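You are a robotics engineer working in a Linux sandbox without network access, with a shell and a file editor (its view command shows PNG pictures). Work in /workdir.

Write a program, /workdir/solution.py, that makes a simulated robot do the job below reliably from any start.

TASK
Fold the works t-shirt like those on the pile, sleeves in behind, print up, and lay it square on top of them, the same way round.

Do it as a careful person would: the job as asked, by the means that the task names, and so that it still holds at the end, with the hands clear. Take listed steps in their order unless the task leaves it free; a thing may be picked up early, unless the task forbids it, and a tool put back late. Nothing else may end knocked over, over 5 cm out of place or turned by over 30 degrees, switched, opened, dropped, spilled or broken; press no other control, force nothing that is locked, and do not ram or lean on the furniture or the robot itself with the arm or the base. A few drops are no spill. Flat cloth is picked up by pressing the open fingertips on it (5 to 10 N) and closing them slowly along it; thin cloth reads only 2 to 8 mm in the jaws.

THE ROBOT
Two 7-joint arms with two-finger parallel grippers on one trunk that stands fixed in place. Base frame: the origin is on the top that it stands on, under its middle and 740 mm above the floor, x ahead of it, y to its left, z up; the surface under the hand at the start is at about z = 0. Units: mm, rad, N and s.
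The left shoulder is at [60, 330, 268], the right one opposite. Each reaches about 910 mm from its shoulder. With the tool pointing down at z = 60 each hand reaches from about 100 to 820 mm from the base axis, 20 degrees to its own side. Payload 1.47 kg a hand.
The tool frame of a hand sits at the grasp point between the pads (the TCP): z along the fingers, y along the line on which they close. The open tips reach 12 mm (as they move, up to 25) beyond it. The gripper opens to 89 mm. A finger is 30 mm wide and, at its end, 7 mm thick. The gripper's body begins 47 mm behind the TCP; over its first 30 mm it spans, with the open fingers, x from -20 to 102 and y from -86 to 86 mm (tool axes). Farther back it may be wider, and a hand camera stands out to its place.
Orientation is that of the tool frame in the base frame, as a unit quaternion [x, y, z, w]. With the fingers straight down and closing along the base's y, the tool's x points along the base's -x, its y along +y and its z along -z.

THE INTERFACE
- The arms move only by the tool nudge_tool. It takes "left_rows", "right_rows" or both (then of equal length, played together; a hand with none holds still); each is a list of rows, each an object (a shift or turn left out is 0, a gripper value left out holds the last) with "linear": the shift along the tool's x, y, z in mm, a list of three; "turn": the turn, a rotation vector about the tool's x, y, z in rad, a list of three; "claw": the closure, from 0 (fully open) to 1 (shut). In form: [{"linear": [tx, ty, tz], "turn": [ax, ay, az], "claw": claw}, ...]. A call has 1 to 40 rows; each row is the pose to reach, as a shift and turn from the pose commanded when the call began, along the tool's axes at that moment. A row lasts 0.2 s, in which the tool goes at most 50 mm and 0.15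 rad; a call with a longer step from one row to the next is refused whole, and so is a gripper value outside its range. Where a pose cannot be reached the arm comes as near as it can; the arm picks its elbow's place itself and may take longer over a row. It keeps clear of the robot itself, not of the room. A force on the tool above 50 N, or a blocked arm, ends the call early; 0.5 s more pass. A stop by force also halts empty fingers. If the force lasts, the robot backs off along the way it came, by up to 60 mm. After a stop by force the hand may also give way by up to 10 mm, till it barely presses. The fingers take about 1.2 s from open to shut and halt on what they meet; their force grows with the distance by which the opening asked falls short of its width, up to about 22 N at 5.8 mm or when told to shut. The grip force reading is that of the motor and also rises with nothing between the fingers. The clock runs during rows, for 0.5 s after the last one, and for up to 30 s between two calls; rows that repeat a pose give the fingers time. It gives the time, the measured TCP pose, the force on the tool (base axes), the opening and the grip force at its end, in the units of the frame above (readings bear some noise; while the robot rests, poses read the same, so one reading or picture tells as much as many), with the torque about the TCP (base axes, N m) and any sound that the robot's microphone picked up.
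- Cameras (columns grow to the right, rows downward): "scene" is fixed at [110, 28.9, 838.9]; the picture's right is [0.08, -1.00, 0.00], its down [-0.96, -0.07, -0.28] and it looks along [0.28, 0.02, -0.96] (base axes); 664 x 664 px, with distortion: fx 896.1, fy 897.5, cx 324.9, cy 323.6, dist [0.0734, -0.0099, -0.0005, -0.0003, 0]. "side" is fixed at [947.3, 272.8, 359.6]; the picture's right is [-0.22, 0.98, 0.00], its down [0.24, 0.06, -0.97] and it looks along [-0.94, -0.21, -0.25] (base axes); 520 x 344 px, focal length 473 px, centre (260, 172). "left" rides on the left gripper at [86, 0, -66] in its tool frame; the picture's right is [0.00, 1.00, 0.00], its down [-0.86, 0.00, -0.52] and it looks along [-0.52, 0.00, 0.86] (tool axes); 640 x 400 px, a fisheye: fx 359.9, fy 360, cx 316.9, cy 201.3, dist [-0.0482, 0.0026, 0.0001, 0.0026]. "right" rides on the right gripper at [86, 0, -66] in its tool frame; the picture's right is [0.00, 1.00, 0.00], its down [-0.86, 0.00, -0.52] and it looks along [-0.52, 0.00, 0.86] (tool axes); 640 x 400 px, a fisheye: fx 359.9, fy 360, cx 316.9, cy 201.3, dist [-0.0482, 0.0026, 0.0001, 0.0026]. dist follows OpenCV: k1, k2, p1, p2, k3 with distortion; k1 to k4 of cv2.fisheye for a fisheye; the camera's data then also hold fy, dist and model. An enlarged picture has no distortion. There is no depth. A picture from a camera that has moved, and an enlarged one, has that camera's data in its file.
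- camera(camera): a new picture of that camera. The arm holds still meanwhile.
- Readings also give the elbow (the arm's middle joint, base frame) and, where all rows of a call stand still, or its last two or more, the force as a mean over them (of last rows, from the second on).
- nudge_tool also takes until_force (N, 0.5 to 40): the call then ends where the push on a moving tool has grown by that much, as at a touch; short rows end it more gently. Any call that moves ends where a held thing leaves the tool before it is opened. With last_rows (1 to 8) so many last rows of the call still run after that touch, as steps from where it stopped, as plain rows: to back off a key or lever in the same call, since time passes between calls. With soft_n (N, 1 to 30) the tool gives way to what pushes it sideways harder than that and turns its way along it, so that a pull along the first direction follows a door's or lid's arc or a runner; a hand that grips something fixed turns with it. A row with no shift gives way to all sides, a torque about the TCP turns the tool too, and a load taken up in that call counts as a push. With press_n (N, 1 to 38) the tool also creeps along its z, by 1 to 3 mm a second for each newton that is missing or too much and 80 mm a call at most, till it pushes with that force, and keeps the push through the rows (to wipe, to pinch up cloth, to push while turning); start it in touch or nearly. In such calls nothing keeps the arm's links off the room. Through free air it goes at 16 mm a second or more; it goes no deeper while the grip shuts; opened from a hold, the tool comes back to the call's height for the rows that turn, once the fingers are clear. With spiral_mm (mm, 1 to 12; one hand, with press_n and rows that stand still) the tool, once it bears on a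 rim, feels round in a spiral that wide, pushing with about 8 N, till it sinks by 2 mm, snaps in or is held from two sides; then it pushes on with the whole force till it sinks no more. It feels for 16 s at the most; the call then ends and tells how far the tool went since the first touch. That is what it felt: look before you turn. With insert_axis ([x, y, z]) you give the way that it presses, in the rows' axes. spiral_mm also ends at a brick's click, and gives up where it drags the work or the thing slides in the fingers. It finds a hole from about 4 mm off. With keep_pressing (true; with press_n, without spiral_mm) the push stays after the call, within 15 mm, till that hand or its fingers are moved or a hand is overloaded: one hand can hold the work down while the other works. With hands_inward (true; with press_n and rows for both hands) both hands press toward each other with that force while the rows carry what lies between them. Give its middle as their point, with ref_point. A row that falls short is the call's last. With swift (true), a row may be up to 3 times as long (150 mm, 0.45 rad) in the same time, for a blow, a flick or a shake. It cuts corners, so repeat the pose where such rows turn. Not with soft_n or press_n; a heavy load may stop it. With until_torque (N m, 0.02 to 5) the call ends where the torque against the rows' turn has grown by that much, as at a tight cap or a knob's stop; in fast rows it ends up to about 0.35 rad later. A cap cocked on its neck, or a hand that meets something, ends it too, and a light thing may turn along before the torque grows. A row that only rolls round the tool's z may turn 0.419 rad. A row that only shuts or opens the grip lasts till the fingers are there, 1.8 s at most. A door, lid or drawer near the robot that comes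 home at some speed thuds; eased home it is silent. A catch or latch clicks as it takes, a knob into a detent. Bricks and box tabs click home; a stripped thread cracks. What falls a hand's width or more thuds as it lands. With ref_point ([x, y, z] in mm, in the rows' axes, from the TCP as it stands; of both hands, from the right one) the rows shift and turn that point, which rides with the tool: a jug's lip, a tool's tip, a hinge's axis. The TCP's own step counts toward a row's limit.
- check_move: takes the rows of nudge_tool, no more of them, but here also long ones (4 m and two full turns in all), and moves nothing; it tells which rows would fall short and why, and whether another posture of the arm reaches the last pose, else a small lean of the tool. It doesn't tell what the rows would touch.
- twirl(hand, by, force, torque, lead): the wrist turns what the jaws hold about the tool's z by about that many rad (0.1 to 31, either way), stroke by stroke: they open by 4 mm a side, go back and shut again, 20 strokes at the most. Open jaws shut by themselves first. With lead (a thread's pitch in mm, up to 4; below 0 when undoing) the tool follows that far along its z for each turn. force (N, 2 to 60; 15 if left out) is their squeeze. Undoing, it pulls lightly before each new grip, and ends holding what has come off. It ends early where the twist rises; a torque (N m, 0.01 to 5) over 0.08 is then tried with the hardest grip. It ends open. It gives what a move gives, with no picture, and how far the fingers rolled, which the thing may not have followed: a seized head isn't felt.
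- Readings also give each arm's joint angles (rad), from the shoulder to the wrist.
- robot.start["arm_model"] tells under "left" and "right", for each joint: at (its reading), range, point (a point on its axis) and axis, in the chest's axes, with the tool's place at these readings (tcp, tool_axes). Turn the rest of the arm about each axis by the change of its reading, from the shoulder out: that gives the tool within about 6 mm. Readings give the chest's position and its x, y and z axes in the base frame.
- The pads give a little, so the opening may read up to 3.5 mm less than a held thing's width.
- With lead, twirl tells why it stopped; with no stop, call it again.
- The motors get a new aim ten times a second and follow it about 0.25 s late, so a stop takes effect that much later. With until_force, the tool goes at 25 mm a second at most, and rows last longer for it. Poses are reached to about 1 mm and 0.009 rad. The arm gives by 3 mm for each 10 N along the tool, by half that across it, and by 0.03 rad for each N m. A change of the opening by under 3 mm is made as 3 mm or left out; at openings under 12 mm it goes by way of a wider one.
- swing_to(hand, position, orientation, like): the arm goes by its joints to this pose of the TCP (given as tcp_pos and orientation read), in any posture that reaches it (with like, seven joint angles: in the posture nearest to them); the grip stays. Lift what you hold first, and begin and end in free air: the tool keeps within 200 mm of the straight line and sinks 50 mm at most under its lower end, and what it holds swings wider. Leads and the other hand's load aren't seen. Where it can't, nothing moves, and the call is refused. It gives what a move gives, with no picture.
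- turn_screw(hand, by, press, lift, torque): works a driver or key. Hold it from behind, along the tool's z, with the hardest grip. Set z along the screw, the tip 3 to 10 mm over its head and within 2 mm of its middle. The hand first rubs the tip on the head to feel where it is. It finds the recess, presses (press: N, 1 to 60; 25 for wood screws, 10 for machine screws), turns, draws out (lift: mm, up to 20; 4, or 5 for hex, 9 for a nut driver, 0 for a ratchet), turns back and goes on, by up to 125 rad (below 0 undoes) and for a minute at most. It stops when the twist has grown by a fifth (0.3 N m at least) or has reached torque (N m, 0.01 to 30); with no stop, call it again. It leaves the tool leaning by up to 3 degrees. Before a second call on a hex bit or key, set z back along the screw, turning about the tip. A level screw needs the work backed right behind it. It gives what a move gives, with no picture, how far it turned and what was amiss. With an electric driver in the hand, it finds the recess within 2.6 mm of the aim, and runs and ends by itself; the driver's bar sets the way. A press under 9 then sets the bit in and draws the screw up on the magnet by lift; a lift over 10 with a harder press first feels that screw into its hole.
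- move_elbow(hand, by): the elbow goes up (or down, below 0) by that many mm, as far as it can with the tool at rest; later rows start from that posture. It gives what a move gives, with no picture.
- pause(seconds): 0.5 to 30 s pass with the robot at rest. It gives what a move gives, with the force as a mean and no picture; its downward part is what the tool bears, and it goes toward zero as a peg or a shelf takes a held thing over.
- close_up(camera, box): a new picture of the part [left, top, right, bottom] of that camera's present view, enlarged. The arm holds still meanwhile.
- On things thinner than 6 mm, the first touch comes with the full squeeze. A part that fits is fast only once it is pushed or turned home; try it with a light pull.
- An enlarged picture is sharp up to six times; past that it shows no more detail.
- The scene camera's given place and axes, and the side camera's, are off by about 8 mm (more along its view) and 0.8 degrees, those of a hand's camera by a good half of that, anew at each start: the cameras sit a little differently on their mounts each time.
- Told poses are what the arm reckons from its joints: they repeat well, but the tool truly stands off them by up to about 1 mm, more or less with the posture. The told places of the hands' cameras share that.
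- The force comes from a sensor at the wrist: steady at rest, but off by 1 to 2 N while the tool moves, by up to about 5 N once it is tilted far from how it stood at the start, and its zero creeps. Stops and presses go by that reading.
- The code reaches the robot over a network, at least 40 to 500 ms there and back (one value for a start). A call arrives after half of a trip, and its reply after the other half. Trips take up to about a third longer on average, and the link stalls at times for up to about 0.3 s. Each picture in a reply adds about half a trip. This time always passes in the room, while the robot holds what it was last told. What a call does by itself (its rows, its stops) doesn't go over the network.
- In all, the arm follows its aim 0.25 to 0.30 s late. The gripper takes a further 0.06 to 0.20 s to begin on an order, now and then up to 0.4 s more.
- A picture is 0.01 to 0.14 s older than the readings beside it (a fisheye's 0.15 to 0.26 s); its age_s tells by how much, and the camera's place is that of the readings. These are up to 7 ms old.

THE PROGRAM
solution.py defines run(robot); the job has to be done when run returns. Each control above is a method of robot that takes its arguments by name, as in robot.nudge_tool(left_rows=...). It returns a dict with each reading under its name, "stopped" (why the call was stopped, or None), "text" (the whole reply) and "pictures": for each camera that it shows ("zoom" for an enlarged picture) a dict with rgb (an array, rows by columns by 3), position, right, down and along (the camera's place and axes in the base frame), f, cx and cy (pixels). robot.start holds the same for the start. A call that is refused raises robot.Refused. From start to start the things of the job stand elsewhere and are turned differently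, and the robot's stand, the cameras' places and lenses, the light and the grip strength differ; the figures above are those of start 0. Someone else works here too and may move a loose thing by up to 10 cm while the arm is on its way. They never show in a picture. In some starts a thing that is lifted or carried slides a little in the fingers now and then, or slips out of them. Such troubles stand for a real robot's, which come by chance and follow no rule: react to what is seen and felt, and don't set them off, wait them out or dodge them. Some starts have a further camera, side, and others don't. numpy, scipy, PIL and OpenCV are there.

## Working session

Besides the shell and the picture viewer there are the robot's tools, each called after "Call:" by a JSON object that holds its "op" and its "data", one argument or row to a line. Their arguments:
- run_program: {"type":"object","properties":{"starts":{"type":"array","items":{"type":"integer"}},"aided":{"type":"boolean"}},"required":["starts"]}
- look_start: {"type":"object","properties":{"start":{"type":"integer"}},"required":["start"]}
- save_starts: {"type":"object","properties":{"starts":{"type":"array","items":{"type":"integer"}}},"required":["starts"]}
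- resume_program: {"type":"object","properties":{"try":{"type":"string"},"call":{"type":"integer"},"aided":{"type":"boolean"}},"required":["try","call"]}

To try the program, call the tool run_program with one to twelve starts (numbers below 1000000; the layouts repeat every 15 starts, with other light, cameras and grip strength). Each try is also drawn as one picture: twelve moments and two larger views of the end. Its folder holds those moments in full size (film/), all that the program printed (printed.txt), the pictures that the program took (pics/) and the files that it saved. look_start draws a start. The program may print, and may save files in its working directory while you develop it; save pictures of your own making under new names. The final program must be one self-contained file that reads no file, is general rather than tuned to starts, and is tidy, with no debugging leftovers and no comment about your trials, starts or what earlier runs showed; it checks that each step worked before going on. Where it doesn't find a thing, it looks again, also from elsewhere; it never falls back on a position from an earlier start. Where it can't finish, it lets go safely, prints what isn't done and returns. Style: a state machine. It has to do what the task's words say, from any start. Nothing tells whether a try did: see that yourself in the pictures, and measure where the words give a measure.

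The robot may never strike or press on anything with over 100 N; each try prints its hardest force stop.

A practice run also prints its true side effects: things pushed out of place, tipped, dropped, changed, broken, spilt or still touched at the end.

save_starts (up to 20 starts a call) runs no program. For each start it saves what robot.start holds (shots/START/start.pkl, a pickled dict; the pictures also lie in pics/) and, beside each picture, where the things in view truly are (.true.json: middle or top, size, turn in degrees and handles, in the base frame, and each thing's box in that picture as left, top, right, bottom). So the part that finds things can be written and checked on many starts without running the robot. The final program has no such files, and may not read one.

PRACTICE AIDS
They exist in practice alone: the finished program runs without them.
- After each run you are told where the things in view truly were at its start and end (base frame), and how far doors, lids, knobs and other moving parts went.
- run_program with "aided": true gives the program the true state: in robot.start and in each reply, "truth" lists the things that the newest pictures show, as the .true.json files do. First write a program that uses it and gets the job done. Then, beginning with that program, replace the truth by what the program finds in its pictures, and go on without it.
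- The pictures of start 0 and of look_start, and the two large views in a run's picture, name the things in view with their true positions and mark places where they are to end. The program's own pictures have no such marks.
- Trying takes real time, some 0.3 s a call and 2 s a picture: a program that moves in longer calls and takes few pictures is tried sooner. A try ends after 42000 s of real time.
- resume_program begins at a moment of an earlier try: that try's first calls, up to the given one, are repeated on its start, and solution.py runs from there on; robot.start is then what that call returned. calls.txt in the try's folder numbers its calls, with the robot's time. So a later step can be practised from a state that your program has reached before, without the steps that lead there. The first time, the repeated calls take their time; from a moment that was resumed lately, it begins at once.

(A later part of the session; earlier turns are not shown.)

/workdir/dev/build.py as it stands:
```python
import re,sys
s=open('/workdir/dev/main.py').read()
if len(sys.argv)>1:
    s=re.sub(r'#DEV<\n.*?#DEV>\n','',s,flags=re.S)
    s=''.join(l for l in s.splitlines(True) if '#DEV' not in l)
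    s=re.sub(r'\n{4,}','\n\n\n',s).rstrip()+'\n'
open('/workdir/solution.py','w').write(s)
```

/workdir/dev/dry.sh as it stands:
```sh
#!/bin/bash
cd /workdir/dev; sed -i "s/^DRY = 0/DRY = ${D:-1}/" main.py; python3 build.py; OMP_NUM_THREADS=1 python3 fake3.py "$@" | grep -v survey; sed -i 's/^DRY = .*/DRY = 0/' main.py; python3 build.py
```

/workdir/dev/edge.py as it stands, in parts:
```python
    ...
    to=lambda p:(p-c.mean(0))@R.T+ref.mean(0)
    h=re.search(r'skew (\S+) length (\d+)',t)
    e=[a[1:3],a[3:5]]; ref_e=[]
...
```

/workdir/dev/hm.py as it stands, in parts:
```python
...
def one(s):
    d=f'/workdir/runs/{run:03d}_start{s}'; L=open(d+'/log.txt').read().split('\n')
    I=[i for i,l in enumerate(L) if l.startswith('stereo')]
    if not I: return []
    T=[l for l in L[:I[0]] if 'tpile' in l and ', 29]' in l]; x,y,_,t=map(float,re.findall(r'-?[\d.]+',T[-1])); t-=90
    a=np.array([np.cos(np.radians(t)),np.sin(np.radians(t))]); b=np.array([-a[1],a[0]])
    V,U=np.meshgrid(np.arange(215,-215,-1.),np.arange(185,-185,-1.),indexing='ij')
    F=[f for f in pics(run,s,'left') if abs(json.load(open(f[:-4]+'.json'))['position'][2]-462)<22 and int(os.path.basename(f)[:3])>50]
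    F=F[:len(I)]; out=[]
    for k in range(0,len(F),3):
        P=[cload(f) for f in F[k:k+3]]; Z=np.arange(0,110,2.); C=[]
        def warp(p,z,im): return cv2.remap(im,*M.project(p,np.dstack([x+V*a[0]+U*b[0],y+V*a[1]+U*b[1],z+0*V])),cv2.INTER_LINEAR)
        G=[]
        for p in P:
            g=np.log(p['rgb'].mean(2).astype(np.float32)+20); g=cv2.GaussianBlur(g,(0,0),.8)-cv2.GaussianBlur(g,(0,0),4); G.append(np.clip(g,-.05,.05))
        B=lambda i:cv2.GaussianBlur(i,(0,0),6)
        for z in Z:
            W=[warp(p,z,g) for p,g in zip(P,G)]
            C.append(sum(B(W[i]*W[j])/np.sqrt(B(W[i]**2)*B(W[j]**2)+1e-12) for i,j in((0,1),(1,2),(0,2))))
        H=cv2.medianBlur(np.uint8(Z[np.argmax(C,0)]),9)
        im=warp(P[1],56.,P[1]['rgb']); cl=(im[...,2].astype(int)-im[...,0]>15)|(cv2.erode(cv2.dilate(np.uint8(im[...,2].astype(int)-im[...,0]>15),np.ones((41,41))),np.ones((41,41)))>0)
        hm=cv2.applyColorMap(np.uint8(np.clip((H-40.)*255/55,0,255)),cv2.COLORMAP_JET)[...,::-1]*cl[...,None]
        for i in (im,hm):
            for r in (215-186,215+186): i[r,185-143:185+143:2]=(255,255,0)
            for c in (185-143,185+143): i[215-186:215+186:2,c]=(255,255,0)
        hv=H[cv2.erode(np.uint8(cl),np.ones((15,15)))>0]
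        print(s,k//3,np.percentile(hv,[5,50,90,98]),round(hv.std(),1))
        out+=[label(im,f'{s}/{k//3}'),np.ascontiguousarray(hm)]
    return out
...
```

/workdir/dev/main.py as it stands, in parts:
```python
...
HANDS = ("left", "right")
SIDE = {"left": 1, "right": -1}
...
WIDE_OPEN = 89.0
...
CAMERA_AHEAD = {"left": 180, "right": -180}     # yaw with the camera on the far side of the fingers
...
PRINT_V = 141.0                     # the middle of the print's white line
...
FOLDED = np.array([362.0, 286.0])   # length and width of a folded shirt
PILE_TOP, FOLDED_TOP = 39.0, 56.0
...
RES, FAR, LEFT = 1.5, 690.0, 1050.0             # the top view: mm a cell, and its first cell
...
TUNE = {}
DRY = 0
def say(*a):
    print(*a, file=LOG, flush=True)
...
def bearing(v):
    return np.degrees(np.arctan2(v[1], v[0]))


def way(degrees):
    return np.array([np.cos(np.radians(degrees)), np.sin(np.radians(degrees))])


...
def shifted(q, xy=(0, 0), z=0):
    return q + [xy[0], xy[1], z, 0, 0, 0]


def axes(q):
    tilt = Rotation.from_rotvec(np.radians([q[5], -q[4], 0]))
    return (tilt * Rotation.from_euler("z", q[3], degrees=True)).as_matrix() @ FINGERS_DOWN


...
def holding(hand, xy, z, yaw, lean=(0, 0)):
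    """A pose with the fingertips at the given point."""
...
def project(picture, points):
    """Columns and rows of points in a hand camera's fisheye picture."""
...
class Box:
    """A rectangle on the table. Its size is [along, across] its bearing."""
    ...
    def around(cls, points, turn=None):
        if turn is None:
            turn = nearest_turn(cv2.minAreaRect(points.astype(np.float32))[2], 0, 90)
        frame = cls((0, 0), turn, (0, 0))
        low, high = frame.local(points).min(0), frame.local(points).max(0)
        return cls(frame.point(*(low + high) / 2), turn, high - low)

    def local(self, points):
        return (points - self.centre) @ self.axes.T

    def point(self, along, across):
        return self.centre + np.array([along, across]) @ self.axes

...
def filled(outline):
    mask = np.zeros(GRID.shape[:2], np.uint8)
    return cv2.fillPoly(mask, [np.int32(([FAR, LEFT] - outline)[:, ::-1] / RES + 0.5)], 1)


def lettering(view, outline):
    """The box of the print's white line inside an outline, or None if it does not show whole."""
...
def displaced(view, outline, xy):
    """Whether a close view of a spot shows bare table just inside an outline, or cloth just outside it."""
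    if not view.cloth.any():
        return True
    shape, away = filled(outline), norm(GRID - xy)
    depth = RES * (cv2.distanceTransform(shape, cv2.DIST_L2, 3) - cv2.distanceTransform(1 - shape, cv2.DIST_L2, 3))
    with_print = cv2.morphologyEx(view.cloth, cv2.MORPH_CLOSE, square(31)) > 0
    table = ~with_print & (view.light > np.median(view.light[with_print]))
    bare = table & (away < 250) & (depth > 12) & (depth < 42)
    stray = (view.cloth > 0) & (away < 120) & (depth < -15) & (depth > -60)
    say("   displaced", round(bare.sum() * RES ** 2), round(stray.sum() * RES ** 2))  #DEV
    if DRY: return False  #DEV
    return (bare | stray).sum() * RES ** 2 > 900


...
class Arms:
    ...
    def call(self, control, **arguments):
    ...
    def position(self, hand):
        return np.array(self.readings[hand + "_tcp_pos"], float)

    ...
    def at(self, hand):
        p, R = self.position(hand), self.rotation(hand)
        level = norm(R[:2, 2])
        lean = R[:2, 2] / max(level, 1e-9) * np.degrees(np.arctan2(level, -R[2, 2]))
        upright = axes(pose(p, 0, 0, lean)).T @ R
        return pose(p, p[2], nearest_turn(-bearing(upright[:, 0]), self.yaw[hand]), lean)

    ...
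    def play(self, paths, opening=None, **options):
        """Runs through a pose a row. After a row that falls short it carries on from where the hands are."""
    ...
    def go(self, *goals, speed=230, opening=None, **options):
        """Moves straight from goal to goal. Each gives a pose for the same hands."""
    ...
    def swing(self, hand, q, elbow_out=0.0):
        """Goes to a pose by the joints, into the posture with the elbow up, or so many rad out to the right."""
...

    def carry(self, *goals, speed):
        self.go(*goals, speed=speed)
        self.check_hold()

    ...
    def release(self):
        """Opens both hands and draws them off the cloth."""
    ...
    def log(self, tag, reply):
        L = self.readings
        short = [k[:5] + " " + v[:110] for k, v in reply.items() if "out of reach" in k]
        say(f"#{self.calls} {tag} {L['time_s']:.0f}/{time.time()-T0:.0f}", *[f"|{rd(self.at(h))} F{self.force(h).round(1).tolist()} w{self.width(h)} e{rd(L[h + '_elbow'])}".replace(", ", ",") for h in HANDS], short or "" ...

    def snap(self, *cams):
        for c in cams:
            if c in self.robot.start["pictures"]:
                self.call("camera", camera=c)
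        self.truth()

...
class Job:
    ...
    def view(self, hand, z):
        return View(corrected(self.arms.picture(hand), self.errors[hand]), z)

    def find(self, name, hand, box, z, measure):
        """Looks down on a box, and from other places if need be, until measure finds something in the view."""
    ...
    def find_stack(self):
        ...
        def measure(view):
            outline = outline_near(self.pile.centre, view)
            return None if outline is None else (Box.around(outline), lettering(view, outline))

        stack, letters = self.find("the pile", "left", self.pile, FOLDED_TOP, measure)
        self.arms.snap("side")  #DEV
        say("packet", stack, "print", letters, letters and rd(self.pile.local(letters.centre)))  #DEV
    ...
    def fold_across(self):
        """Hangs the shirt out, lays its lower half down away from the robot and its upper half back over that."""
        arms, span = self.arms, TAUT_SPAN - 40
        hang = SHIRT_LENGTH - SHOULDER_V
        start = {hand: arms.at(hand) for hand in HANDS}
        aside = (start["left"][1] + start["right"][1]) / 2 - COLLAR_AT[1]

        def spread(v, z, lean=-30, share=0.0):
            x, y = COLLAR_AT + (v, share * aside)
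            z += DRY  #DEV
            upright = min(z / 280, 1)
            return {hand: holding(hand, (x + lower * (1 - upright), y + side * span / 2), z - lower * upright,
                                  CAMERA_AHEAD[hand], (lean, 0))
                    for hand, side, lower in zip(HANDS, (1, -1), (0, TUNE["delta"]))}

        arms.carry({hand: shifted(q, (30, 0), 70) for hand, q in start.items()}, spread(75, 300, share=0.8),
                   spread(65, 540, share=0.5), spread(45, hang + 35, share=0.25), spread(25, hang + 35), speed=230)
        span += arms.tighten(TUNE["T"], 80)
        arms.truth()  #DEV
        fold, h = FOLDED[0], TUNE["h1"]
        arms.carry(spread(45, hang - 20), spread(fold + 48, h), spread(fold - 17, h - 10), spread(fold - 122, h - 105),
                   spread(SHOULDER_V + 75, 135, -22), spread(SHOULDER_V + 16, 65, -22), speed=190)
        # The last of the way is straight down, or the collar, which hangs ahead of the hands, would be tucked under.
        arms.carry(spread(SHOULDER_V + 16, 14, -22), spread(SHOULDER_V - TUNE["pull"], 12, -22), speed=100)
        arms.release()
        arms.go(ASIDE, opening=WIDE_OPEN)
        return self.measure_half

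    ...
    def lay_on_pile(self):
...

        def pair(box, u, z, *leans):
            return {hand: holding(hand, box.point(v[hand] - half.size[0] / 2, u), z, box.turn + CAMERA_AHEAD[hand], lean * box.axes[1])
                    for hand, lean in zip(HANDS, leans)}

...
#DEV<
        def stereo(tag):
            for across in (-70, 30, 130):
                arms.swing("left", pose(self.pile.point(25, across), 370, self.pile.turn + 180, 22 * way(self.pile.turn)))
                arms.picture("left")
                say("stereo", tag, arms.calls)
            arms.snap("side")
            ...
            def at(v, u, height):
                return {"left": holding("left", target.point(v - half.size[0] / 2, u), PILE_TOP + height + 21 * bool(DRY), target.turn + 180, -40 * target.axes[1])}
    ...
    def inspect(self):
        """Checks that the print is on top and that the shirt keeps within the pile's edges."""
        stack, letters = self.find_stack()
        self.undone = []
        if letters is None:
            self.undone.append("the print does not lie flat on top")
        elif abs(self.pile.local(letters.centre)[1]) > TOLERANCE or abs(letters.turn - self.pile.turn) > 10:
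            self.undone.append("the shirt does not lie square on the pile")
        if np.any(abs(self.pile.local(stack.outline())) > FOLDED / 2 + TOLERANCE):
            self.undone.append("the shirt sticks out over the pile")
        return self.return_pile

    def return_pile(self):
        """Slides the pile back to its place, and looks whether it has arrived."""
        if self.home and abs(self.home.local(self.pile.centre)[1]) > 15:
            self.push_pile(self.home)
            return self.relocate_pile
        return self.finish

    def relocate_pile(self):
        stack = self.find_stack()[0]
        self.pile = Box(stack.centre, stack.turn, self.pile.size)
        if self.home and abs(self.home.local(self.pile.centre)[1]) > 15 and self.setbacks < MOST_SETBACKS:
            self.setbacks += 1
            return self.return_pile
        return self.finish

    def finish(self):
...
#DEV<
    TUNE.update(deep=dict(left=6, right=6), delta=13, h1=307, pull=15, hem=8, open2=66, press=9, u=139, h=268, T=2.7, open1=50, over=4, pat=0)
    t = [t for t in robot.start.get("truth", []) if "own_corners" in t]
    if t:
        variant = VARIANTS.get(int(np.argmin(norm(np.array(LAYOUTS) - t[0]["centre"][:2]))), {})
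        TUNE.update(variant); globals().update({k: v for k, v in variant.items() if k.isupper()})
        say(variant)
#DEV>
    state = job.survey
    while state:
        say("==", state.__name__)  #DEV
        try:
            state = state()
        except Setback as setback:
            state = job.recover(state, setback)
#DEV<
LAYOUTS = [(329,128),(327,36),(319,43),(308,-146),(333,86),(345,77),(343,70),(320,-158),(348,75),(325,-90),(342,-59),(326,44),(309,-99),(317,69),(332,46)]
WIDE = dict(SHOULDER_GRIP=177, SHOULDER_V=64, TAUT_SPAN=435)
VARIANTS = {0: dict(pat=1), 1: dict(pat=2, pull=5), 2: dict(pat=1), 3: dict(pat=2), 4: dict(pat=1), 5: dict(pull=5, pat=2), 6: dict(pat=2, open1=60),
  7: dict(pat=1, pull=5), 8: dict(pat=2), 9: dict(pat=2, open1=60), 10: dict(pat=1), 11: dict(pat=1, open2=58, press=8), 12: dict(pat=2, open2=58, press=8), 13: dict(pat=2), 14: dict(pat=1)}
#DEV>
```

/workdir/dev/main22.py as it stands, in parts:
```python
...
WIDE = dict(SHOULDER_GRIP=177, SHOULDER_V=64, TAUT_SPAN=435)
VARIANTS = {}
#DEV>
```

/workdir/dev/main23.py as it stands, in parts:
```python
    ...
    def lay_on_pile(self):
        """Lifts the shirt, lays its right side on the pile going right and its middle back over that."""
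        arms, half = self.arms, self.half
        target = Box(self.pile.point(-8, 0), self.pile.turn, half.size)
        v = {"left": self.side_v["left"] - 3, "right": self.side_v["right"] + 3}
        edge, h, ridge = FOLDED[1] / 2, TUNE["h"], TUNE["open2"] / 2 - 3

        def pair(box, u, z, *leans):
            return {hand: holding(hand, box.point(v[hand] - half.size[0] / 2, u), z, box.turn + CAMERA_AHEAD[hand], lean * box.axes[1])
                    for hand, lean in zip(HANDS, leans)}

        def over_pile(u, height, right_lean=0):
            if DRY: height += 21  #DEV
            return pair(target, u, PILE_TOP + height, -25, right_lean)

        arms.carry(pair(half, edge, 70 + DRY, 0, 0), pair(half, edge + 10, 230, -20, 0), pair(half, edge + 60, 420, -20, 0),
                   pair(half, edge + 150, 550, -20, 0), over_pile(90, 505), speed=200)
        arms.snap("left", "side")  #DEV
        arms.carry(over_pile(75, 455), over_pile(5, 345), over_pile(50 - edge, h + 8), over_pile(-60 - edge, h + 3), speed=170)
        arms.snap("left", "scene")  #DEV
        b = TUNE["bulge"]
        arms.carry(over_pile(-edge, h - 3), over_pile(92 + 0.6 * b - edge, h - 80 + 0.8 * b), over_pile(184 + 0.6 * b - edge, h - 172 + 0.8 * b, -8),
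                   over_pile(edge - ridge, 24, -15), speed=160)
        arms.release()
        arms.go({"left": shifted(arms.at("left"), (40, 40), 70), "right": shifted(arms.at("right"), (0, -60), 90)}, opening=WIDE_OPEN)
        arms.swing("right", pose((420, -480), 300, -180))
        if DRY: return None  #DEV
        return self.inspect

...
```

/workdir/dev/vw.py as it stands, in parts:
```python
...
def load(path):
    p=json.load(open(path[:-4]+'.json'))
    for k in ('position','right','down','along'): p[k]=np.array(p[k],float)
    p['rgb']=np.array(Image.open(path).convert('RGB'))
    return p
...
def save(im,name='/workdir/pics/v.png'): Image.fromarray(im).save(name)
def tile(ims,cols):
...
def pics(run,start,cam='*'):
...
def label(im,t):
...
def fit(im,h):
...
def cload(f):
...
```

```bash
cd /workdir && python3 - <<'E'
p='/workdir/dev/main.py'; s=open(p).read()
def rep(a,b,n=1):
    global s
    assert s.count(a)==n,(a,s.count(a)); s=s.replace(a,b)
# drop the pat experiment
i=s.index('#DEV<\n        def stereo'); j=s.index('#DEV>\n',i)+6
s=s[:i]+'        if DRY: return None  #DEV\n'+s[j:]
i=s.index('        def pair(box, u, z'); j=s.index('        arms.release()',i)
s=s[:i]+'''        def pair(box, u, z, *leans, tilt=0.0, drop=0.0, back=0.0):
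            return {hand: holding(hand, box.point(v[hand] - half.size[0] / 2 - back * TUNE["drift"] - drop * TUNE["drop"] * 1.2, u), z - SIDE[hand] * drop * TUNE["drop"] / 2, box.turn + CAMERA_AHEAD[hand],
                                  lean * box.axes[1] + (hand == "left") * tilt * TUNE["tilt"] * box.axes[0])
                    for hand, lean in zip(HANDS, leans)}

        def over_pile(u, height, right_lean=0, **k):
            if DRY: height += 21  #DEV
            return pair(target, u, PILE_TOP + height, -25, right_lean, **k)

        arms.carry(pair(half, edge, 70 + DRY, 0, 0), pair(half, edge + 10, 230, -20, 0, tilt=1), pair(half, edge + 60, 420, -20, 0, tilt=1, drop=1),
                   pair(half, edge + 150, 550, -20, 0, tilt=1, drop=1), over_pile(90, 505, tilt=1, drop=1, back=1), speed=200)
        arms.snap("left", "side")  #DEV
        arms.carry(over_pile(75, 455, tilt=1, drop=1, back=1), over_pile(5, 345, tilt=1, drop=0.6, back=0.6), over_pile(50 - edge, h + 8, tilt=1, drop=0.2, back=0.2), over_pile(-60 - edge, h + 3, tilt=1), speed=170)
        arms.snap("left", "scene")  #DEV
        arms.carry(over_pile(-edge, h - 3, tilt=1), over_pile(92 - edge, h - 80, tilt=1), over_pile(184 - edge, h - 172, -8, tilt=0.7),
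                   over_pile(edge - ridge, 24, -15), speed=160)
'''+s[j:]
rep('''    stray = (view.cloth > 0) & (away < 120) & (depth < -15) & (depth > -60)
''','''    beyond = RES * cv2.distanceTransform(1 - filled(cv2.convexHull(np.float32(outline))[:, 0]), cv2.DIST_L2, 3)
    stray = (view.cloth > 0) & (away < 120) & (beyond > 15) & (beyond < 60)
''')
rep('''    depth = RES * (cv2.distanceTransform(shape, cv2.DIST_L2, 3) - cv2.distanceTransform(1 - shape, cv2.DIST_L2, 3))
''','''    depth = RES * cv2.distanceTransform(shape, cv2.DIST_L2, 3)
''')
rep('''            return None if outline is None else (Box.around(outline), lettering(view, outline))

        stack, letters = self.find("the pile", "left", self.pile, FOLDED_TOP, measure)
''','''            return None if outline is None else (outline, lettering(view, outline))

        self.shirt, letters = self.find("the pile", "left", self.pile, FOLDED_TOP, measure)
        stack = Box.around(self.shirt)
''')
rep('''        self.undone = []
        if letters is None:
''','''        self.undone = []
#DEV<
        if letters is not None and "unflip" in TUNE:
            v, u = (letters.local(self.shirt) + (PRINT_V, 0)).T
            edge = v[abs(u + 100) < 4].min()
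            say("collar edge", round(edge), round(v[abs(u + 75) < 20].min()))
            if edge > 16 and TUNE["unflip"] > 0:
                TUNE["unflip"] -= 1
                arms = self.arms
                q = holding("left", letters.point(edge + 4 - PRINT_V, -95), PILE_TOP + 22, letters.turn + 180, -22 * letters.axes[0])
                arms.swing("left", shifted(q, (30, 0), 140))
                arms.go({"left": shifted(q, z=40)}, opening=12)
                arms.go({"left": q}, speed=100)
                arms.play({"left": [q] * 7}, press_n=3)
                arms.snap("left")
                q = shifted(arms.at("left"), -(edge + 10) * letters.axes[0])
                arms.go({"left": q}, speed=40)
                arms.go({"left": shifted(q, z=60)}, {"left": shifted(q, (60, 0), 130)})
                arms.go({"left": arms.at("left")}, opening=WIDE_OPEN)
                return self.inspect
            return None
#DEV>
        if letters is None:
''')
rep(" over=4, pat=0)"," over=4, tilt=0, drop=0, drift=0)")
rep('''    if t:
        variant =''','''    if t and robot.start["time_s"] < 1:
        variant =''')
rep('''    state = job.survey
    while''','''    state = job.survey
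#DEV<
    if robot.start["time_s"] > 1:
        name, (t, errors, pile, side_v, length) = min(RESUME.items(), key=lambda kv: abs(kv[1][0] - robot.start["time_s"]))
        TUNE.update(unflip=2); TUNE.update(RVARIANTS.get(name, {})); say(name, RVARIANTS.get(name), "errors", errors)
        job.errors = {h: np.array(e, float) for h, e in errors.items()}
        job.pile, job.side_v = Box(*pile), dict(zip(HANDS, side_v))
        job.arms.yaw = dict(CAMERA_AHEAD); job.arms.trail = []
        l, r = job.arms.position("left")[:2], job.arms.position("right")[:2]
        b = Box((l + r) / 2, bearing(r - l), (0, 0))
        job.half = Box(b.point(length / 2 - sum(side_v) / 2, -139), b.turn, (length, FOLDED[1]))
        say("pile", job.pile)
        state = job.lay_on_pile
#DEV>
    while''')
import re,ast
R={}
for name,n in (('024_start76',64),('024_start84',60),('023_start68',50),('023_start72',50),('022_start55',52)):
    t=open(f'/workdir/runs/{name}/log.txt').read(); t=t[:t.index('== lay_on_pile')]
    tm=float([l for l in open(f'/workdir/runs/{name}/calls.txt') if l.startswith(f'{n} ')][0].split()[1])
    err=ast.literal_eval(re.search(r'errors (.*)',t)[1]); a=list(map(float,re.findall(r'-?[\d.]+',re.findall(r'\npile Box.*',t)[-1])))
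    R[int(name[-2:])]=(tm,err,(a[:2],a[2],a[3:5]),ast.literal_eval(re.findall(r'side grips (.*)',t)[-1]),int(re.findall(r'length (\d+)',t)[-1]))
print(R)
i=s.index('VARIANTS = {0'); s=s[:i]+'VARIANTS = {}\nRESUME = '+repr(R)+'\nRVARIANTS = {}\n#DEV>\n'
open(p,'w').write(s)
E
dev/dry.sh 0 14
```

```text
{76: (119.3, {'left': [4, 4, -6, 4, -2, 2], 'right': [2, 1, 1, -3, 2, 1]}, ([386.0, 142.0], -4.9, [354.0, 282.0]), [70, 328], 358), 84: (103.2, {'left': [-1, 1, 3, -4, 4, 1], 'right': [3, -3, -4, 2, 5, -1]}, ([390.0, 137.0], -5.6, [352.0, 282.0]), [84, 335], 366), 68: (84.5, {'left': [4, 3, -4, 1, 3, -2], 'right': [4, 0, -2, 0, -2, 8]}, ([384.0, 152.0], -5.4, [351.0, 280.0]), [88, 337], 365), 72: (100.2, {'left': [2, -1, -2, -1, -1, 2], 'right': [6, 2, -3, 0, -4, -2]}, ([391.0, 132.0], -5.5, [350.0, 280.0]), [92, 340], 371), 55: (94.9, {'left': [4, -4, -1, 4, 1, -5], 'right': [0, -3, 4, -4, -3, 6]}, ([393.0, 129.0], -5.0, [346.0, 278.0]), [90, 336], 366)}
== 0 ['goal Box([395, 135] -9.0 [335, 263]) 8']
== 14 ['goal Box([395, 130] 2.2 [333, 263]) -10']
```

Call:
{"op": "resume_program", "data": {
  "try": "024_start84",
  "call": 60,
  "aided": true
}}

```text
start 84: the program ran to its end; ended at 140 s after 17 calls; force stops 0; side effects: wt pile was pushed out of place; picture: runs/025_start84/film.png
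truly, at the start (base frame, mm): blue works t-shirt middle [325.0, -90.0, 12.0], its own corners (two of the hem, then the upper outer ends) [[606.0, -318.0, 10.0], [570.0, 110.0, 2.0], [192.0, 228.0, 7.0], [186.0, -301.0, 40.0]], the middle of its top edge [178.0, -70.0, 2.0], 56% lying open
truly, at the end (base frame, mm): blue works t-shirt middle [399.0, 132.0, 51.0], its own corners (two of the hem, then the upper outer ends) [[306.0, 132.0, 49.0], [285.0, 209.0, 54.0], [318.0, 108.0, 51.0], [339.0, 151.0, 40.0]], the middle of its top edge [227.0, 161.0, 41.0], 30% lying open; folded works t-shirt middle [385.0, 136.0, 29.0], turned 84.0 degrees; folded works t-shirt middle [369.0, 147.0, 9.0], turned 81.0 degrees
```

Call:
{"op": "resume_program", "data": {
  "try": "024_start76",
  "call": 64,
  "aided": true
}}

```text
start 76: the program ran to its end; ended at 145 s after 8 calls; force stops 0; side effects: wt pile was pushed out of place; picture: runs/026_start76/film.png
truly, at the start (base frame, mm): blue works t-shirt middle [327.0, 36.0, 12.0], its own corners (two of the hem, then the upper outer ends) [[621.0, -176.0, 10.0], [561.0, 250.0, 2.0], [176.0, 345.0, 7.0], [201.0, -183.0, 40.0]], the middle of its top edge [179.0, 47.0, 2.0], 56% lying open
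truly, at the end (base frame, mm): blue works t-shirt middle [390.0, 141.0, 52.0], its own corners (two of the hem, then the upper outer ends) [[262.0, 135.0, 43.0], [291.0, 201.0, 54.0], [335.0, 123.0, 49.0], [336.0, 184.0, 40.0]], the middle of its top edge [221.0, 155.0, 41.0], 28% lying open; folded works t-shirt middle [382.0, 139.0, 29.0], turned 84.0 degrees; folded works t-shirt middle [366.0, 150.0, 9.0], turned 82.0 degrees; yellow hex key middle [330.0, -830.0, 45.0], turned 90.0 degrees
```

Call:
{"op": "resume_program", "data": {
  "try": "023_start72",
  "call": 50,
  "aided": true
}}

```text
start 72: the program ran to its end; ended at 159 s after 26 calls; force stops 0; side effects: wt pile was pushed out of place; picture: runs/027_start72/film.png
truly, at the start (base frame, mm): blue works t-shirt middle [309.0, -99.0, 12.0], its own corners (two of the hem, then the upper outer ends) [[618.0, -289.0, 10.0], [526.0, 132.0, 2.0], [136.0, 198.0, 7.0], [199.0, -327.0, 40.0]], the middle of its top edge [161.0, -99.0, 2.0], 57% lying open
truly, at the end (base frame, mm): blue works t-shirt middle [395.0, 130.0, 51.0], its own corners (two of the hem, then the upper outer ends) [[295.0, 120.0, 45.0], [305.0, 193.0, 45.0], [311.0, 91.0, 53.0], [331.0, 171.0, 40.0]], the middle of its top edge [211.0, 158.0, 41.0], 30% lying open; folded works t-shirt middle [385.0, 132.0, 29.0], turned 84.0 degrees; folded works t-shirt middle [369.0, 144.0, 9.0], turned 82.0 degrees
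```

```bash
cd /workdir; ls -la --time-style=full-iso runs/02[567]*/log.txt; for d in runs/02[567]*; do cut -c1-170 $d/log.txt | grep -v "tpile\|truth"; done; cat > dev/rs.py <<'E'
"""./py rs.py RUN...: inspection pictures of resumed tries"""
from vw import *
import os; os.chdir('/tmp')
import main as M
ims=[]
for r in map(int,sys.argv[1:]):
  for d in sorted(glob.glob(f'/workdir/runs/{r:03d}_start*')):
    s=int(d.split('start')[1]); t=open(d+'/log.txt').read()
    x,y,tn=map(float,re.findall(r'-?[\d.]+',re.findall(r'\npile Box.*',t)[-1])[:3]); x-=4
    a=M.way(tn); b=M.way(tn+90)
    F=[f for f in pics(r,s,'left') if abs(json.load(open(f[:-4]+'.json'))['position'][2]-520)<25]
    for f in F[-t.count('\npacket'):]:
        p=cload(f); V,U=np.meshgrid(np.arange(210,-215,-1.1),np.arange(175,-175,-1.1),indexing='ij')
        X=np.dstack([x+V*a[0]+U*b[0],y+V*a[1]+U*b[1],np.full(V.shape,56.)])
        im=cv2.remap(p['rgb'],*M.project(p,X),cv2.INTER_CUBIC).astype(float); im=np.clip((im/np.median(im[...,2])-0.2)*200,0,255).astype(np.uint8)
        ims.append(label(im,f'{r}/{s}'))
    print(r,t.split('errors')[0],re.findall(r'collar edge (.*)',t))
save(tile(ims,5))
E
dev/py rs.py 25 26 27
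```

```text
-rw-r--r-- 1 agent agent 3440 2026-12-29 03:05:06.438521999 +0000 runs/025_start84/log.txt
-rw-r--r-- 1 agent agent 1820 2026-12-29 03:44:59.326636394 +0000 runs/026_start76/log.txt
-rw-r--r-- 1 agent agent 5081 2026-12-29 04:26:55.878756701 +0000 runs/027_start72/log.txt
84 None errors {'left': [-1, 1, 3, -4, 4, 1], 'right': [3, -3, -4, 2, 5, -1]}
pile Box([390, 137] -5.6 [352, 282])
== lay_on_pile
#1 nudge 108/1416 |[290,248,562,174,-3,-24] F[2.8,-0.8,-0.8] w6.9 e[-19,431,537] |[533,197,555,-186,34,38] F[-4.2,1.4,-1.0] w6.3 e[200,-257,520]   
#2 nudge 112/1569 |[262,-46,333,174,-3,-24] F[0.7,-0.7,-0.5] w6.9 e[4,383,556] |[517,-79,332,-186,0,0] F[-0.9,0.4,-0.1] w6.3 e[163,-319,547]   
#3 nudge 116/1705 |[294,269,82,174,-2,-25] F[0.4,-0.6,0.1] w6.9 e[-38,418,535] |[541,233,86,-185,14,3] F[-1.3,-0.2,0.4] w6.3 e[273,-146,364]   
#4 nudge 118/1777 |[296,292,148,174,-3,-25] F[0.0,-0.2,-0.3] w44.9 e[-92,414,510] |[527,230,155,-185,14,3] F[-0.6,-0.3,0.3] w45.2 e[262,-155,399]   
#5 nudge 120/1785 |[336,332,218,174,-3,-25] F[0.2,-0.5,-0.2] w88.4 e[-68,412,524] |[527,170,244,-185,14,3] F[-0.1,0.3,-0.1] w88.8 e[251,-210,463]   
#6 swing 123/1791 |[336,332,218,174,-3,-25] F[0.1,-0.6,-0.2] w88.4 e[-68,412,524] |[419,-480,300,-180,0,0] F[-0.1,0.2,0.6] w88.8 e[24,-319,563]   
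== inspect
#7 swing 125/1797 |[434,133,430,174,22,-2] F[-0.1,-0.2,0.2] w88.4 e[28,408,553] |[420,-480,300,-180,0,0] F[-0.1,0.2,0.5] w88.8 e[24,-319,563]   
packet Box([391, 135] -3.6 [367, 298]) print Box([342, 140] -6.8 [37, 183]) [-48, -2]
collar edge 17 10
#9 swing 128/1804 |[250,58,224,173,-22,2] F[-0.3,-0.5,0.0] w88.4 e[40,328,565] |[420,-480,300,-180,0,0] F[0.0,0.2,0.4] w88.8 e[24,-319,563]   
#10 nudge 129/1807 |[220,59,124,173,-22,3] F[-0.1,-0.2,-0.1] w15.8 e[59,313,565] |[420,-480,300,-180,0,0] F[-0.1,0.2,0.4] w88.8 e[24,-319,563]   
#11 nudge 130/1816 |[220,59,82,173,-22,2] F[0.1,-0.5,0.2] w12.5 e[82,297,563] |[420,-480,300,-180,0,0] F[-0.1,0.3,0.4] w88.8 e[24,-319,563]   
#12 nudge 132/1852 |[217,59,75,173,-22,3] F[-0.1,-0.7,0.4] w12.5 e[85,295,563] |[420,-480,300,-180,0,0] F[-0.1,0.3,0.5] w88.8 e[24,-319,563]   
#13 nudge 134/1892 |[190,62,76,173,-22,3] F[-0.1,-0.9,0.0] w12.5 e[67,304,564] |[420,-480,300,-180,0,0] F[-0.1,0.3,0.3] w88.8 e[24,-319,563]   
#14 nudge 136/1935 |[250,61,204,173,-22,3] F[-0.2,-0.7,0.2] w12.5 e[42,325,565] |[420,-480,300,-180,0,0] F[-0.1,0.3,0.5] w88.8 e[24,-319,563]   
#15 nudge 138/1939 |[250,62,204,173,-22,3] F[-0.1,-0.5,0.2] w88.8 e[42,326,565] |[420,-480,300,-180,0,0] F[0.0,0.2,0.4] w88.8 e[24,-319,563]   
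== inspect
#16 swing 140/1942 |[435,132,430,174,22,-2] F[-0.2,-0.4,0.0] w88.8 e[27,409,553] |[420,-479,300,-180,0,0] F[-0.1,0.3,0.4] w88.8 e[24,-319,563]   
packet Box([390, 135] -3.7 [370, 297]) print Box([341, 139] -6.6 [37, 182]) [-49, -3]
collar edge 14 7
76 None errors {'left': [4, 4, -6, 4, -2, 2], 'right': [2, 1, 1, -3, 2, 1]}
pile Box([386, 142] -4.9 [354, 282])
== lay_on_pile
#1 nudge 126/1744 |[279,250,563,175,-3,-24] F[1.2,-0.7,-1.0] w6.3 e[-20,445,531] |[527,206,554,-185,33,38] F[-1.3,0.2,0.1] w4.8 e[199,-250,519]   
#2 nudge 130/1929 |[250,-40,334,175,-2,-25] F[0.3,-0.6,-0.6] w6.3 e[2,400,551] |[511,-70,332,-185,0,1] F[-0.6,-0.2,-0.2] w4.8 e[165,-318,546]   
#3 nudge 135/2157 |[276,273,84,175,-2,-25] F[-0.1,-0.7,0.3] w6.3 e[-72,429,516] |[534,240,85,-185,14,3] F[-1.0,-0.9,2.8] w4.8 e[270,-142,363]   
#4 nudge 137/2270 |[277,296,150,175,-9,-24] F[-0.3,0.0,0.3] w44.4 e[-89,425,507] |[520,236,154,-185,14,3] F[0.4,-0.5,0.5] w44.7 e[259,-152,400]   
#5 nudge 139/2279 |[318,337,220,175,-9,-24] F[-0.6,-0.3,-0.1] w88.8 e[-66,426,520] |[520,177,243,-185,14,3] F[0.2,-0.8,0.8] w88.8 e[249,-206,461]   
#6 swing 142/2291 |[318,337,220,175,-9,-24] F[-0.8,0.0,0.1] w88.8 e[-66,426,520] |[420,-480,300,-180,0,0] F[-0.5,-0.2,0.6] w88.8 e[24,-320,563]   
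== inspect
#7 swing 144/2304 |[431,139,430,175,22,-2] F[-0.7,-0.4,0.3] w88.8 e[21,410,552] |[420,-479,300,-180,0,0] F[-0.4,0.0,0.5] w88.8 e[24,-319,563]   
packet Box([377, 142] -5.3 [365, 292]) print Box([339, 146] -4.7 [35, 183]) [-47, 0]
collar edge 6 -4
72 None errors {'left': [2, -1, -2, -1, -1, 2], 'right': [6, 2, -3, 0, -4, -2]}
pile Box([391, 132] -5.5 [350, 280])
== lay_on_pile
#1 nudge 106/1730 |[300,242,560,175,-3,-24] F[1.1,-0.1,-1.3] w6.8 e[-14,424,541] |[539,191,555,-186,33,37] F[-0.7,0.2,-0.8] w6.8 e[201,-254,519]   
#2 nudge 111/1901 |[268,-50,332,174,-3,-25] F[1.1,0.1,-1.0] w6.8 e[7,378,557] |[523,-82,333,-185,0,0] F[-0.7,-0.2,-0.6] w6.8 e[168,-321,545]   
#3 nudge 115/2063 |[299,265,85,174,-2,-25] F[0.2,-0.4,-0.2] w6.8 e[-34,412,538] |[545,227,85,-186,14,2] F[-0.5,-0.6,0.4] w6.8 e[273,-146,363]   
#4 nudge 118/2135 |[300,288,151,174,-3,-25] F[0.1,0.0,-0.3] w44.8 e[-85,412,515] |[532,225,153,-186,14,2] F[-0.1,-0.2,-0.1] w44.8 e[262,-154,397]   
#5 nudge 121/2140 |[340,328,220,175,-3,-25] F[0.1,0.1,-0.2] w88.9 e[-65,409,527] |[532,165,244,-186,13,2] F[0.0,0.0,-0.2] w88.9 e[252,-206,459]   
#6 swing 124/2146 |[340,327,220,175,-3,-25] F[0.0,-0.1,-0.2] w88.9 e[-65,409,527] |[420,-480,300,-180,0,0] F[0.1,-0.2,-0.4] w88.9 e[23,-319,563]   
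== inspect
#7 swing 126/2151 |[436,128,430,175,22,-2] F[-0.2,-0.5,-0.4] w88.9 e[30,407,554] |[420,-480,300,-180,0,0] F[0.0,-0.2,-0.3] w88.9 e[24,-320,563]   
packet Box([386, 132] -3.5 [369, 287]) print Box([337, 143] -5.8 [36, 184]) [-55, 6]
collar edge 19 13
#9 swing 129/2158 |[248,60,223,174,-22,2] F[0.8,0.1,0.3] w88.9 e[36,328,565] |[420,-480,300,-180,0,0] F[0.0,-0.1,-0.2] w88.9 e[24,-320,563]   
#10 nudge 131/2162 |[219,60,124,174,-22,2] F[0.6,0.1,0.4] w12.2 e[55,314,565] |[420,-480,300,-180,0,0] F[0.0,-0.3,-0.2] w88.9 e[24,-320,563]   
#11 nudge 132/2170 |[219,60,83,174,-22,2] F[1.0,0.2,0.3] w12.2 e[80,298,563] |[420,-480,300,-180,0,0] F[0.0,-0.2,-0.1] w88.9 e[24,-320,563]   
#12 nudge 135/2195 |[216,60,76,174,-22,2] F[0.8,0.1,0.2] w12.2 e[82,296,563] |[420,-480,300,-180,0,0] F[0.0,-0.2,-0.2] w88.9 e[24,-320,563]   
#13 nudge 136/2250 |[188,63,76,174,-22,2] F[0.7,0.1,0.5] w12.2 e[64,305,565] |[420,-480,300,-180,0,0] F[-0.1,-0.1,-0.2] w88.9 e[24,-320,563]   
#14 nudge 139/2285 |[246,63,207,174,-22,2] F[0.6,0.0,0.4] w12.2 e[36,328,565] |[420,-480,300,-180,0,0] F[-0.1,-0.2,-0.2] w88.9 e[24,-320,563]   
#15 nudge 141/2291 |[246,63,207,174,-22,2] F[0.6,0.1,0.2] w88.9 e[36,328,565] |[420,-480,300,-180,0,0] F[-0.1,-0.3,-0.1] w88.9 e[24,-320,563]   
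== inspect
#16 swing 143/2295 |[436,128,430,175,22,-2] F[-0.1,-0.8,-0.3] w88.9 e[31,407,554] |[420,-480,300,-180,0,0] F[0.0,-0.1,-0.1] w88.9 e[24,-320,563]   
packet Box([385, 132] -3.8 [371, 287]) print Box([337, 142] -6.0 [35, 183]) [-55, 5]
collar edge 18 10
#18 swing 146/2301 |[247,59,223,174,-22,2] F[0.4,0.0,0.4] w88.9 e[35,328,565] |[420,-480,300,-180,0,0] F[-0.1,-0.2,-0.1] w88.9 e[24,-320,563]   
#19 nudge 147/2304 |[218,59,123,174,-22,3] F[1.0,-0.1,0.2] w12.5 e[54,314,565] |[420,-480,300,-180,0,0] F[0.0,-0.1,-0.1] w88.9 e[24,-320,563]   
#20 nudge 148/2308 |[216,60,84,174,-22,2] F[0.7,0.2,0.4] w12.2 e[78,299,564] |[420,-480,300,-180,0,0] F[-0.2,-0.2,-0.1] w88.9 e[24,-320,563]   
#21 nudge 151/2329 |[215,60,78,174,-22,3] F[0.6,0.1,0.4] w12.2 e[82,296,563] |[420,-480,300,-180,0,0] F[0.0,-0.2,-0.1] w88.9 e[24,-320,563]   
#22 nudge 152/2356 |[188,62,78,174,-22,3] F[0.8,-0.2,0.5] w12.2 e[62,306,565] |[420,-480,300,-180,0,0] F[-0.1,-0.1,-0.2] w88.9 e[24,-320,563]   
#23 nudge 154/2365 |[249,63,208,174,-22,2] F[0.5,0.1,0.4] w12.2 e[38,326,565] |[420,-480,300,-180,0,0] F[0.0,-0.1,-0.1] w88.9 e[24,-320,563]   
#24 nudge 157/2369 |[248,63,208,174,-22,2] F[0.7,0.1,0.5] w88.9 e[38,326,565] |[420,-480,300,-180,0,0] F[0.0,-0.1,-0.1] w88.9 e[24,-320,563]   
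== inspect
#25 swing 159/2374 |[436,128,430,174,22,-2] F[0.0,-0.7,-0.3] w88.9 e[31,406,554] |[420,-480,300,-180,0,0] F[0.1,-0.1,-0.1] w88.9 e[24,-320,563]   
packet Box([385, 132] -3.5 [370, 288]) print Box([337, 143] -6.1 [36, 184]) [-55, 6]
collar edge 18 11
25 84 None  ['17 10', '14 7']
26 76 None  ['6 -4']
27 72 None  ['19 13', '18 10', '18 11']
```

View /workdir/pics/v.png

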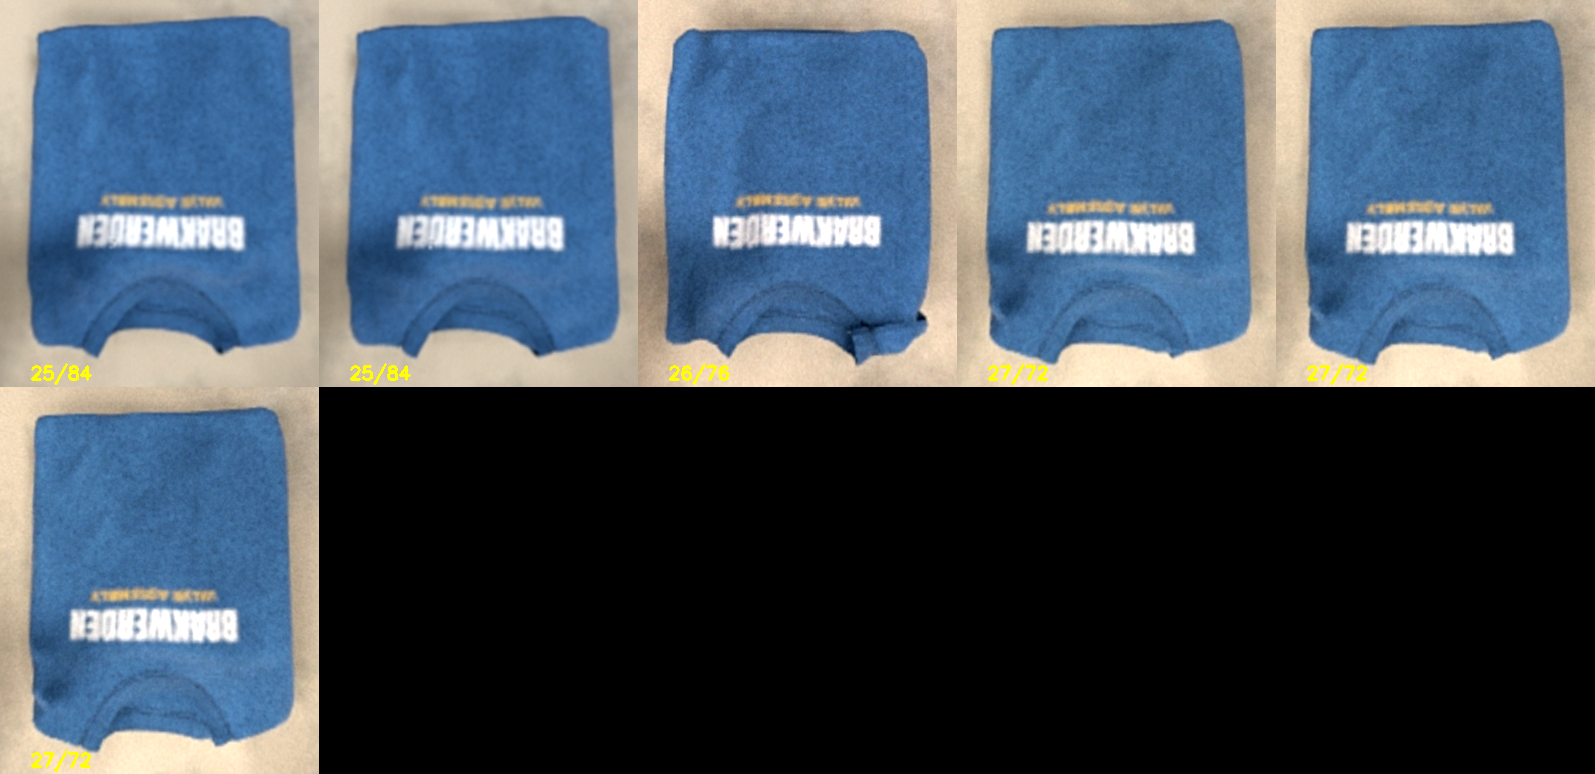

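```bash
cd /workdir
ls runs/026_start76/film runs/026_start76/pics; python3 -c "
from PIL import Image; import glob
print(Image.open(glob.glob('/workdir/runs/026_start76/film/*')[0]).size)"
```

```text
runs/026_start76/film:
00_0s.png
01_16s.png
02_29s.png
03_43s.png
04_61s.png
05_73s.png
06_78s.png
07_91s.png
08_106s.png
09_119s.png
10_137s.png
11_145s.png

runs/026_start76/pics:
092_left.json
092_left.png
(640, 400)
```

View /workdir/runs/026_start76/film.png

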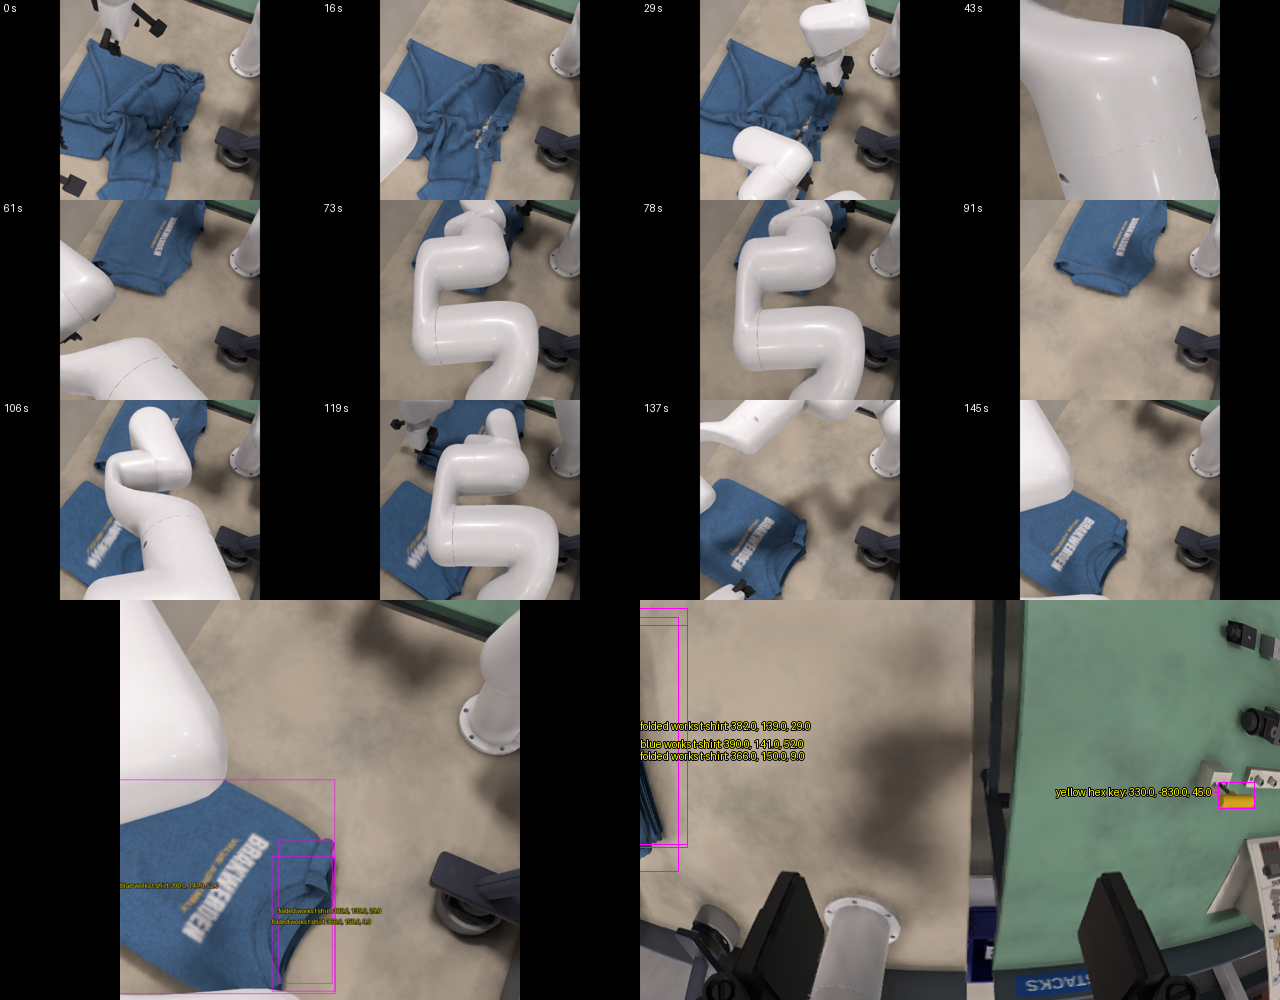

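```bash
cd /workdir && python3 - <<'E'
p='/workdir/dev/main.py'; s=open(p).read()
def rep(a,b,n=1):
    global s
    assert s.count(a)==n,(a,s.count(a)); s=s.replace(a,b)
rep('''            if c in self.robot.start["pictures"]:
                self.call("camera", camera=c)
''','''            with suppress(Setback, KeyError):
                self.call("camera", camera=c)
''')
rep('''    def carry(self, *goals, speed):
''','''    def carry(self, *goals, speed):
        if TUNE.get("film") and len(goals) > 1: return [(self.carry(g, speed=speed), self.snap("scene", "left", "side")) for g in goals]  #DEV
''')
rep('''        arms.snap("left", "side")  #DEV
''','')
rep('''        arms.snap("left", "scene")  #DEV
''','')
rep("unflip=2","unflip=0")
rep("RVARIANTS = {}","RVARIANTS = {76: dict(film=1)}")
open(p,'w').write(s)
E
python3 dev/build.py
```

```text
(no output)
```

Call:
{"op": "resume_program", "data": {
  "try": "024_start76",
  "call": 64,
  "aided": true
}}

```text
start 76: the program ran to its end; ended at 170 s after 58 calls; force stops 0; side effects: wt pile was pushed out of place; picture: runs/028_start76/film.png
truly, at the start (base frame, mm): blue works t-shirt middle [327.0, 36.0, 12.0], its own corners (two of the hem, then the upper outer ends) [[621.0, -176.0, 10.0], [561.0, 250.0, 2.0], [176.0, 345.0, 7.0], [201.0, -183.0, 40.0]], the middle of its top edge [179.0, 47.0, 2.0], 56% lying open
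truly, at the end (base frame, mm): blue works t-shirt middle [391.0, 142.0, 52.0], its own corners (two of the hem, then the upper outer ends) [[265.0, 135.0, 41.0], [292.0, 201.0, 50.0], [331.0, 128.0, 59.0], [340.0, 184.0, 40.0]], the middle of its top edge [222.0, 156.0, 43.0], 28% lying open; folded works t-shirt middle [382.0, 139.0, 29.0], turned 84.0 degrees; folded works t-shirt middle [366.0, 150.0, 9.0], turned 82.0 degrees; yellow hex key middle [330.0, -830.0, 45.0], turned 90.0 degrees
```

```bash
cd /workdir && cat > dev/fl.py <<'E'
from vw import *
r,s=int(sys.argv[1]),int(sys.argv[2])
R=lambda f:np.array(Image.open(f).convert('RGB'))
L,S,D=pics(r,s,'left'),pics(r,s,'scene'),pics(r,s,'side')
ims=[]
for k in range(len(S)):
    ims.append(label(np.hstack([fit(R(L[k])[:,:420],290),fit(R(S[k]),290),fit(R(D[k]),290)]),k))
save(tile(ims[1:],2))
E
dev/py fl.py 28 76
```

```text
(no output)
```

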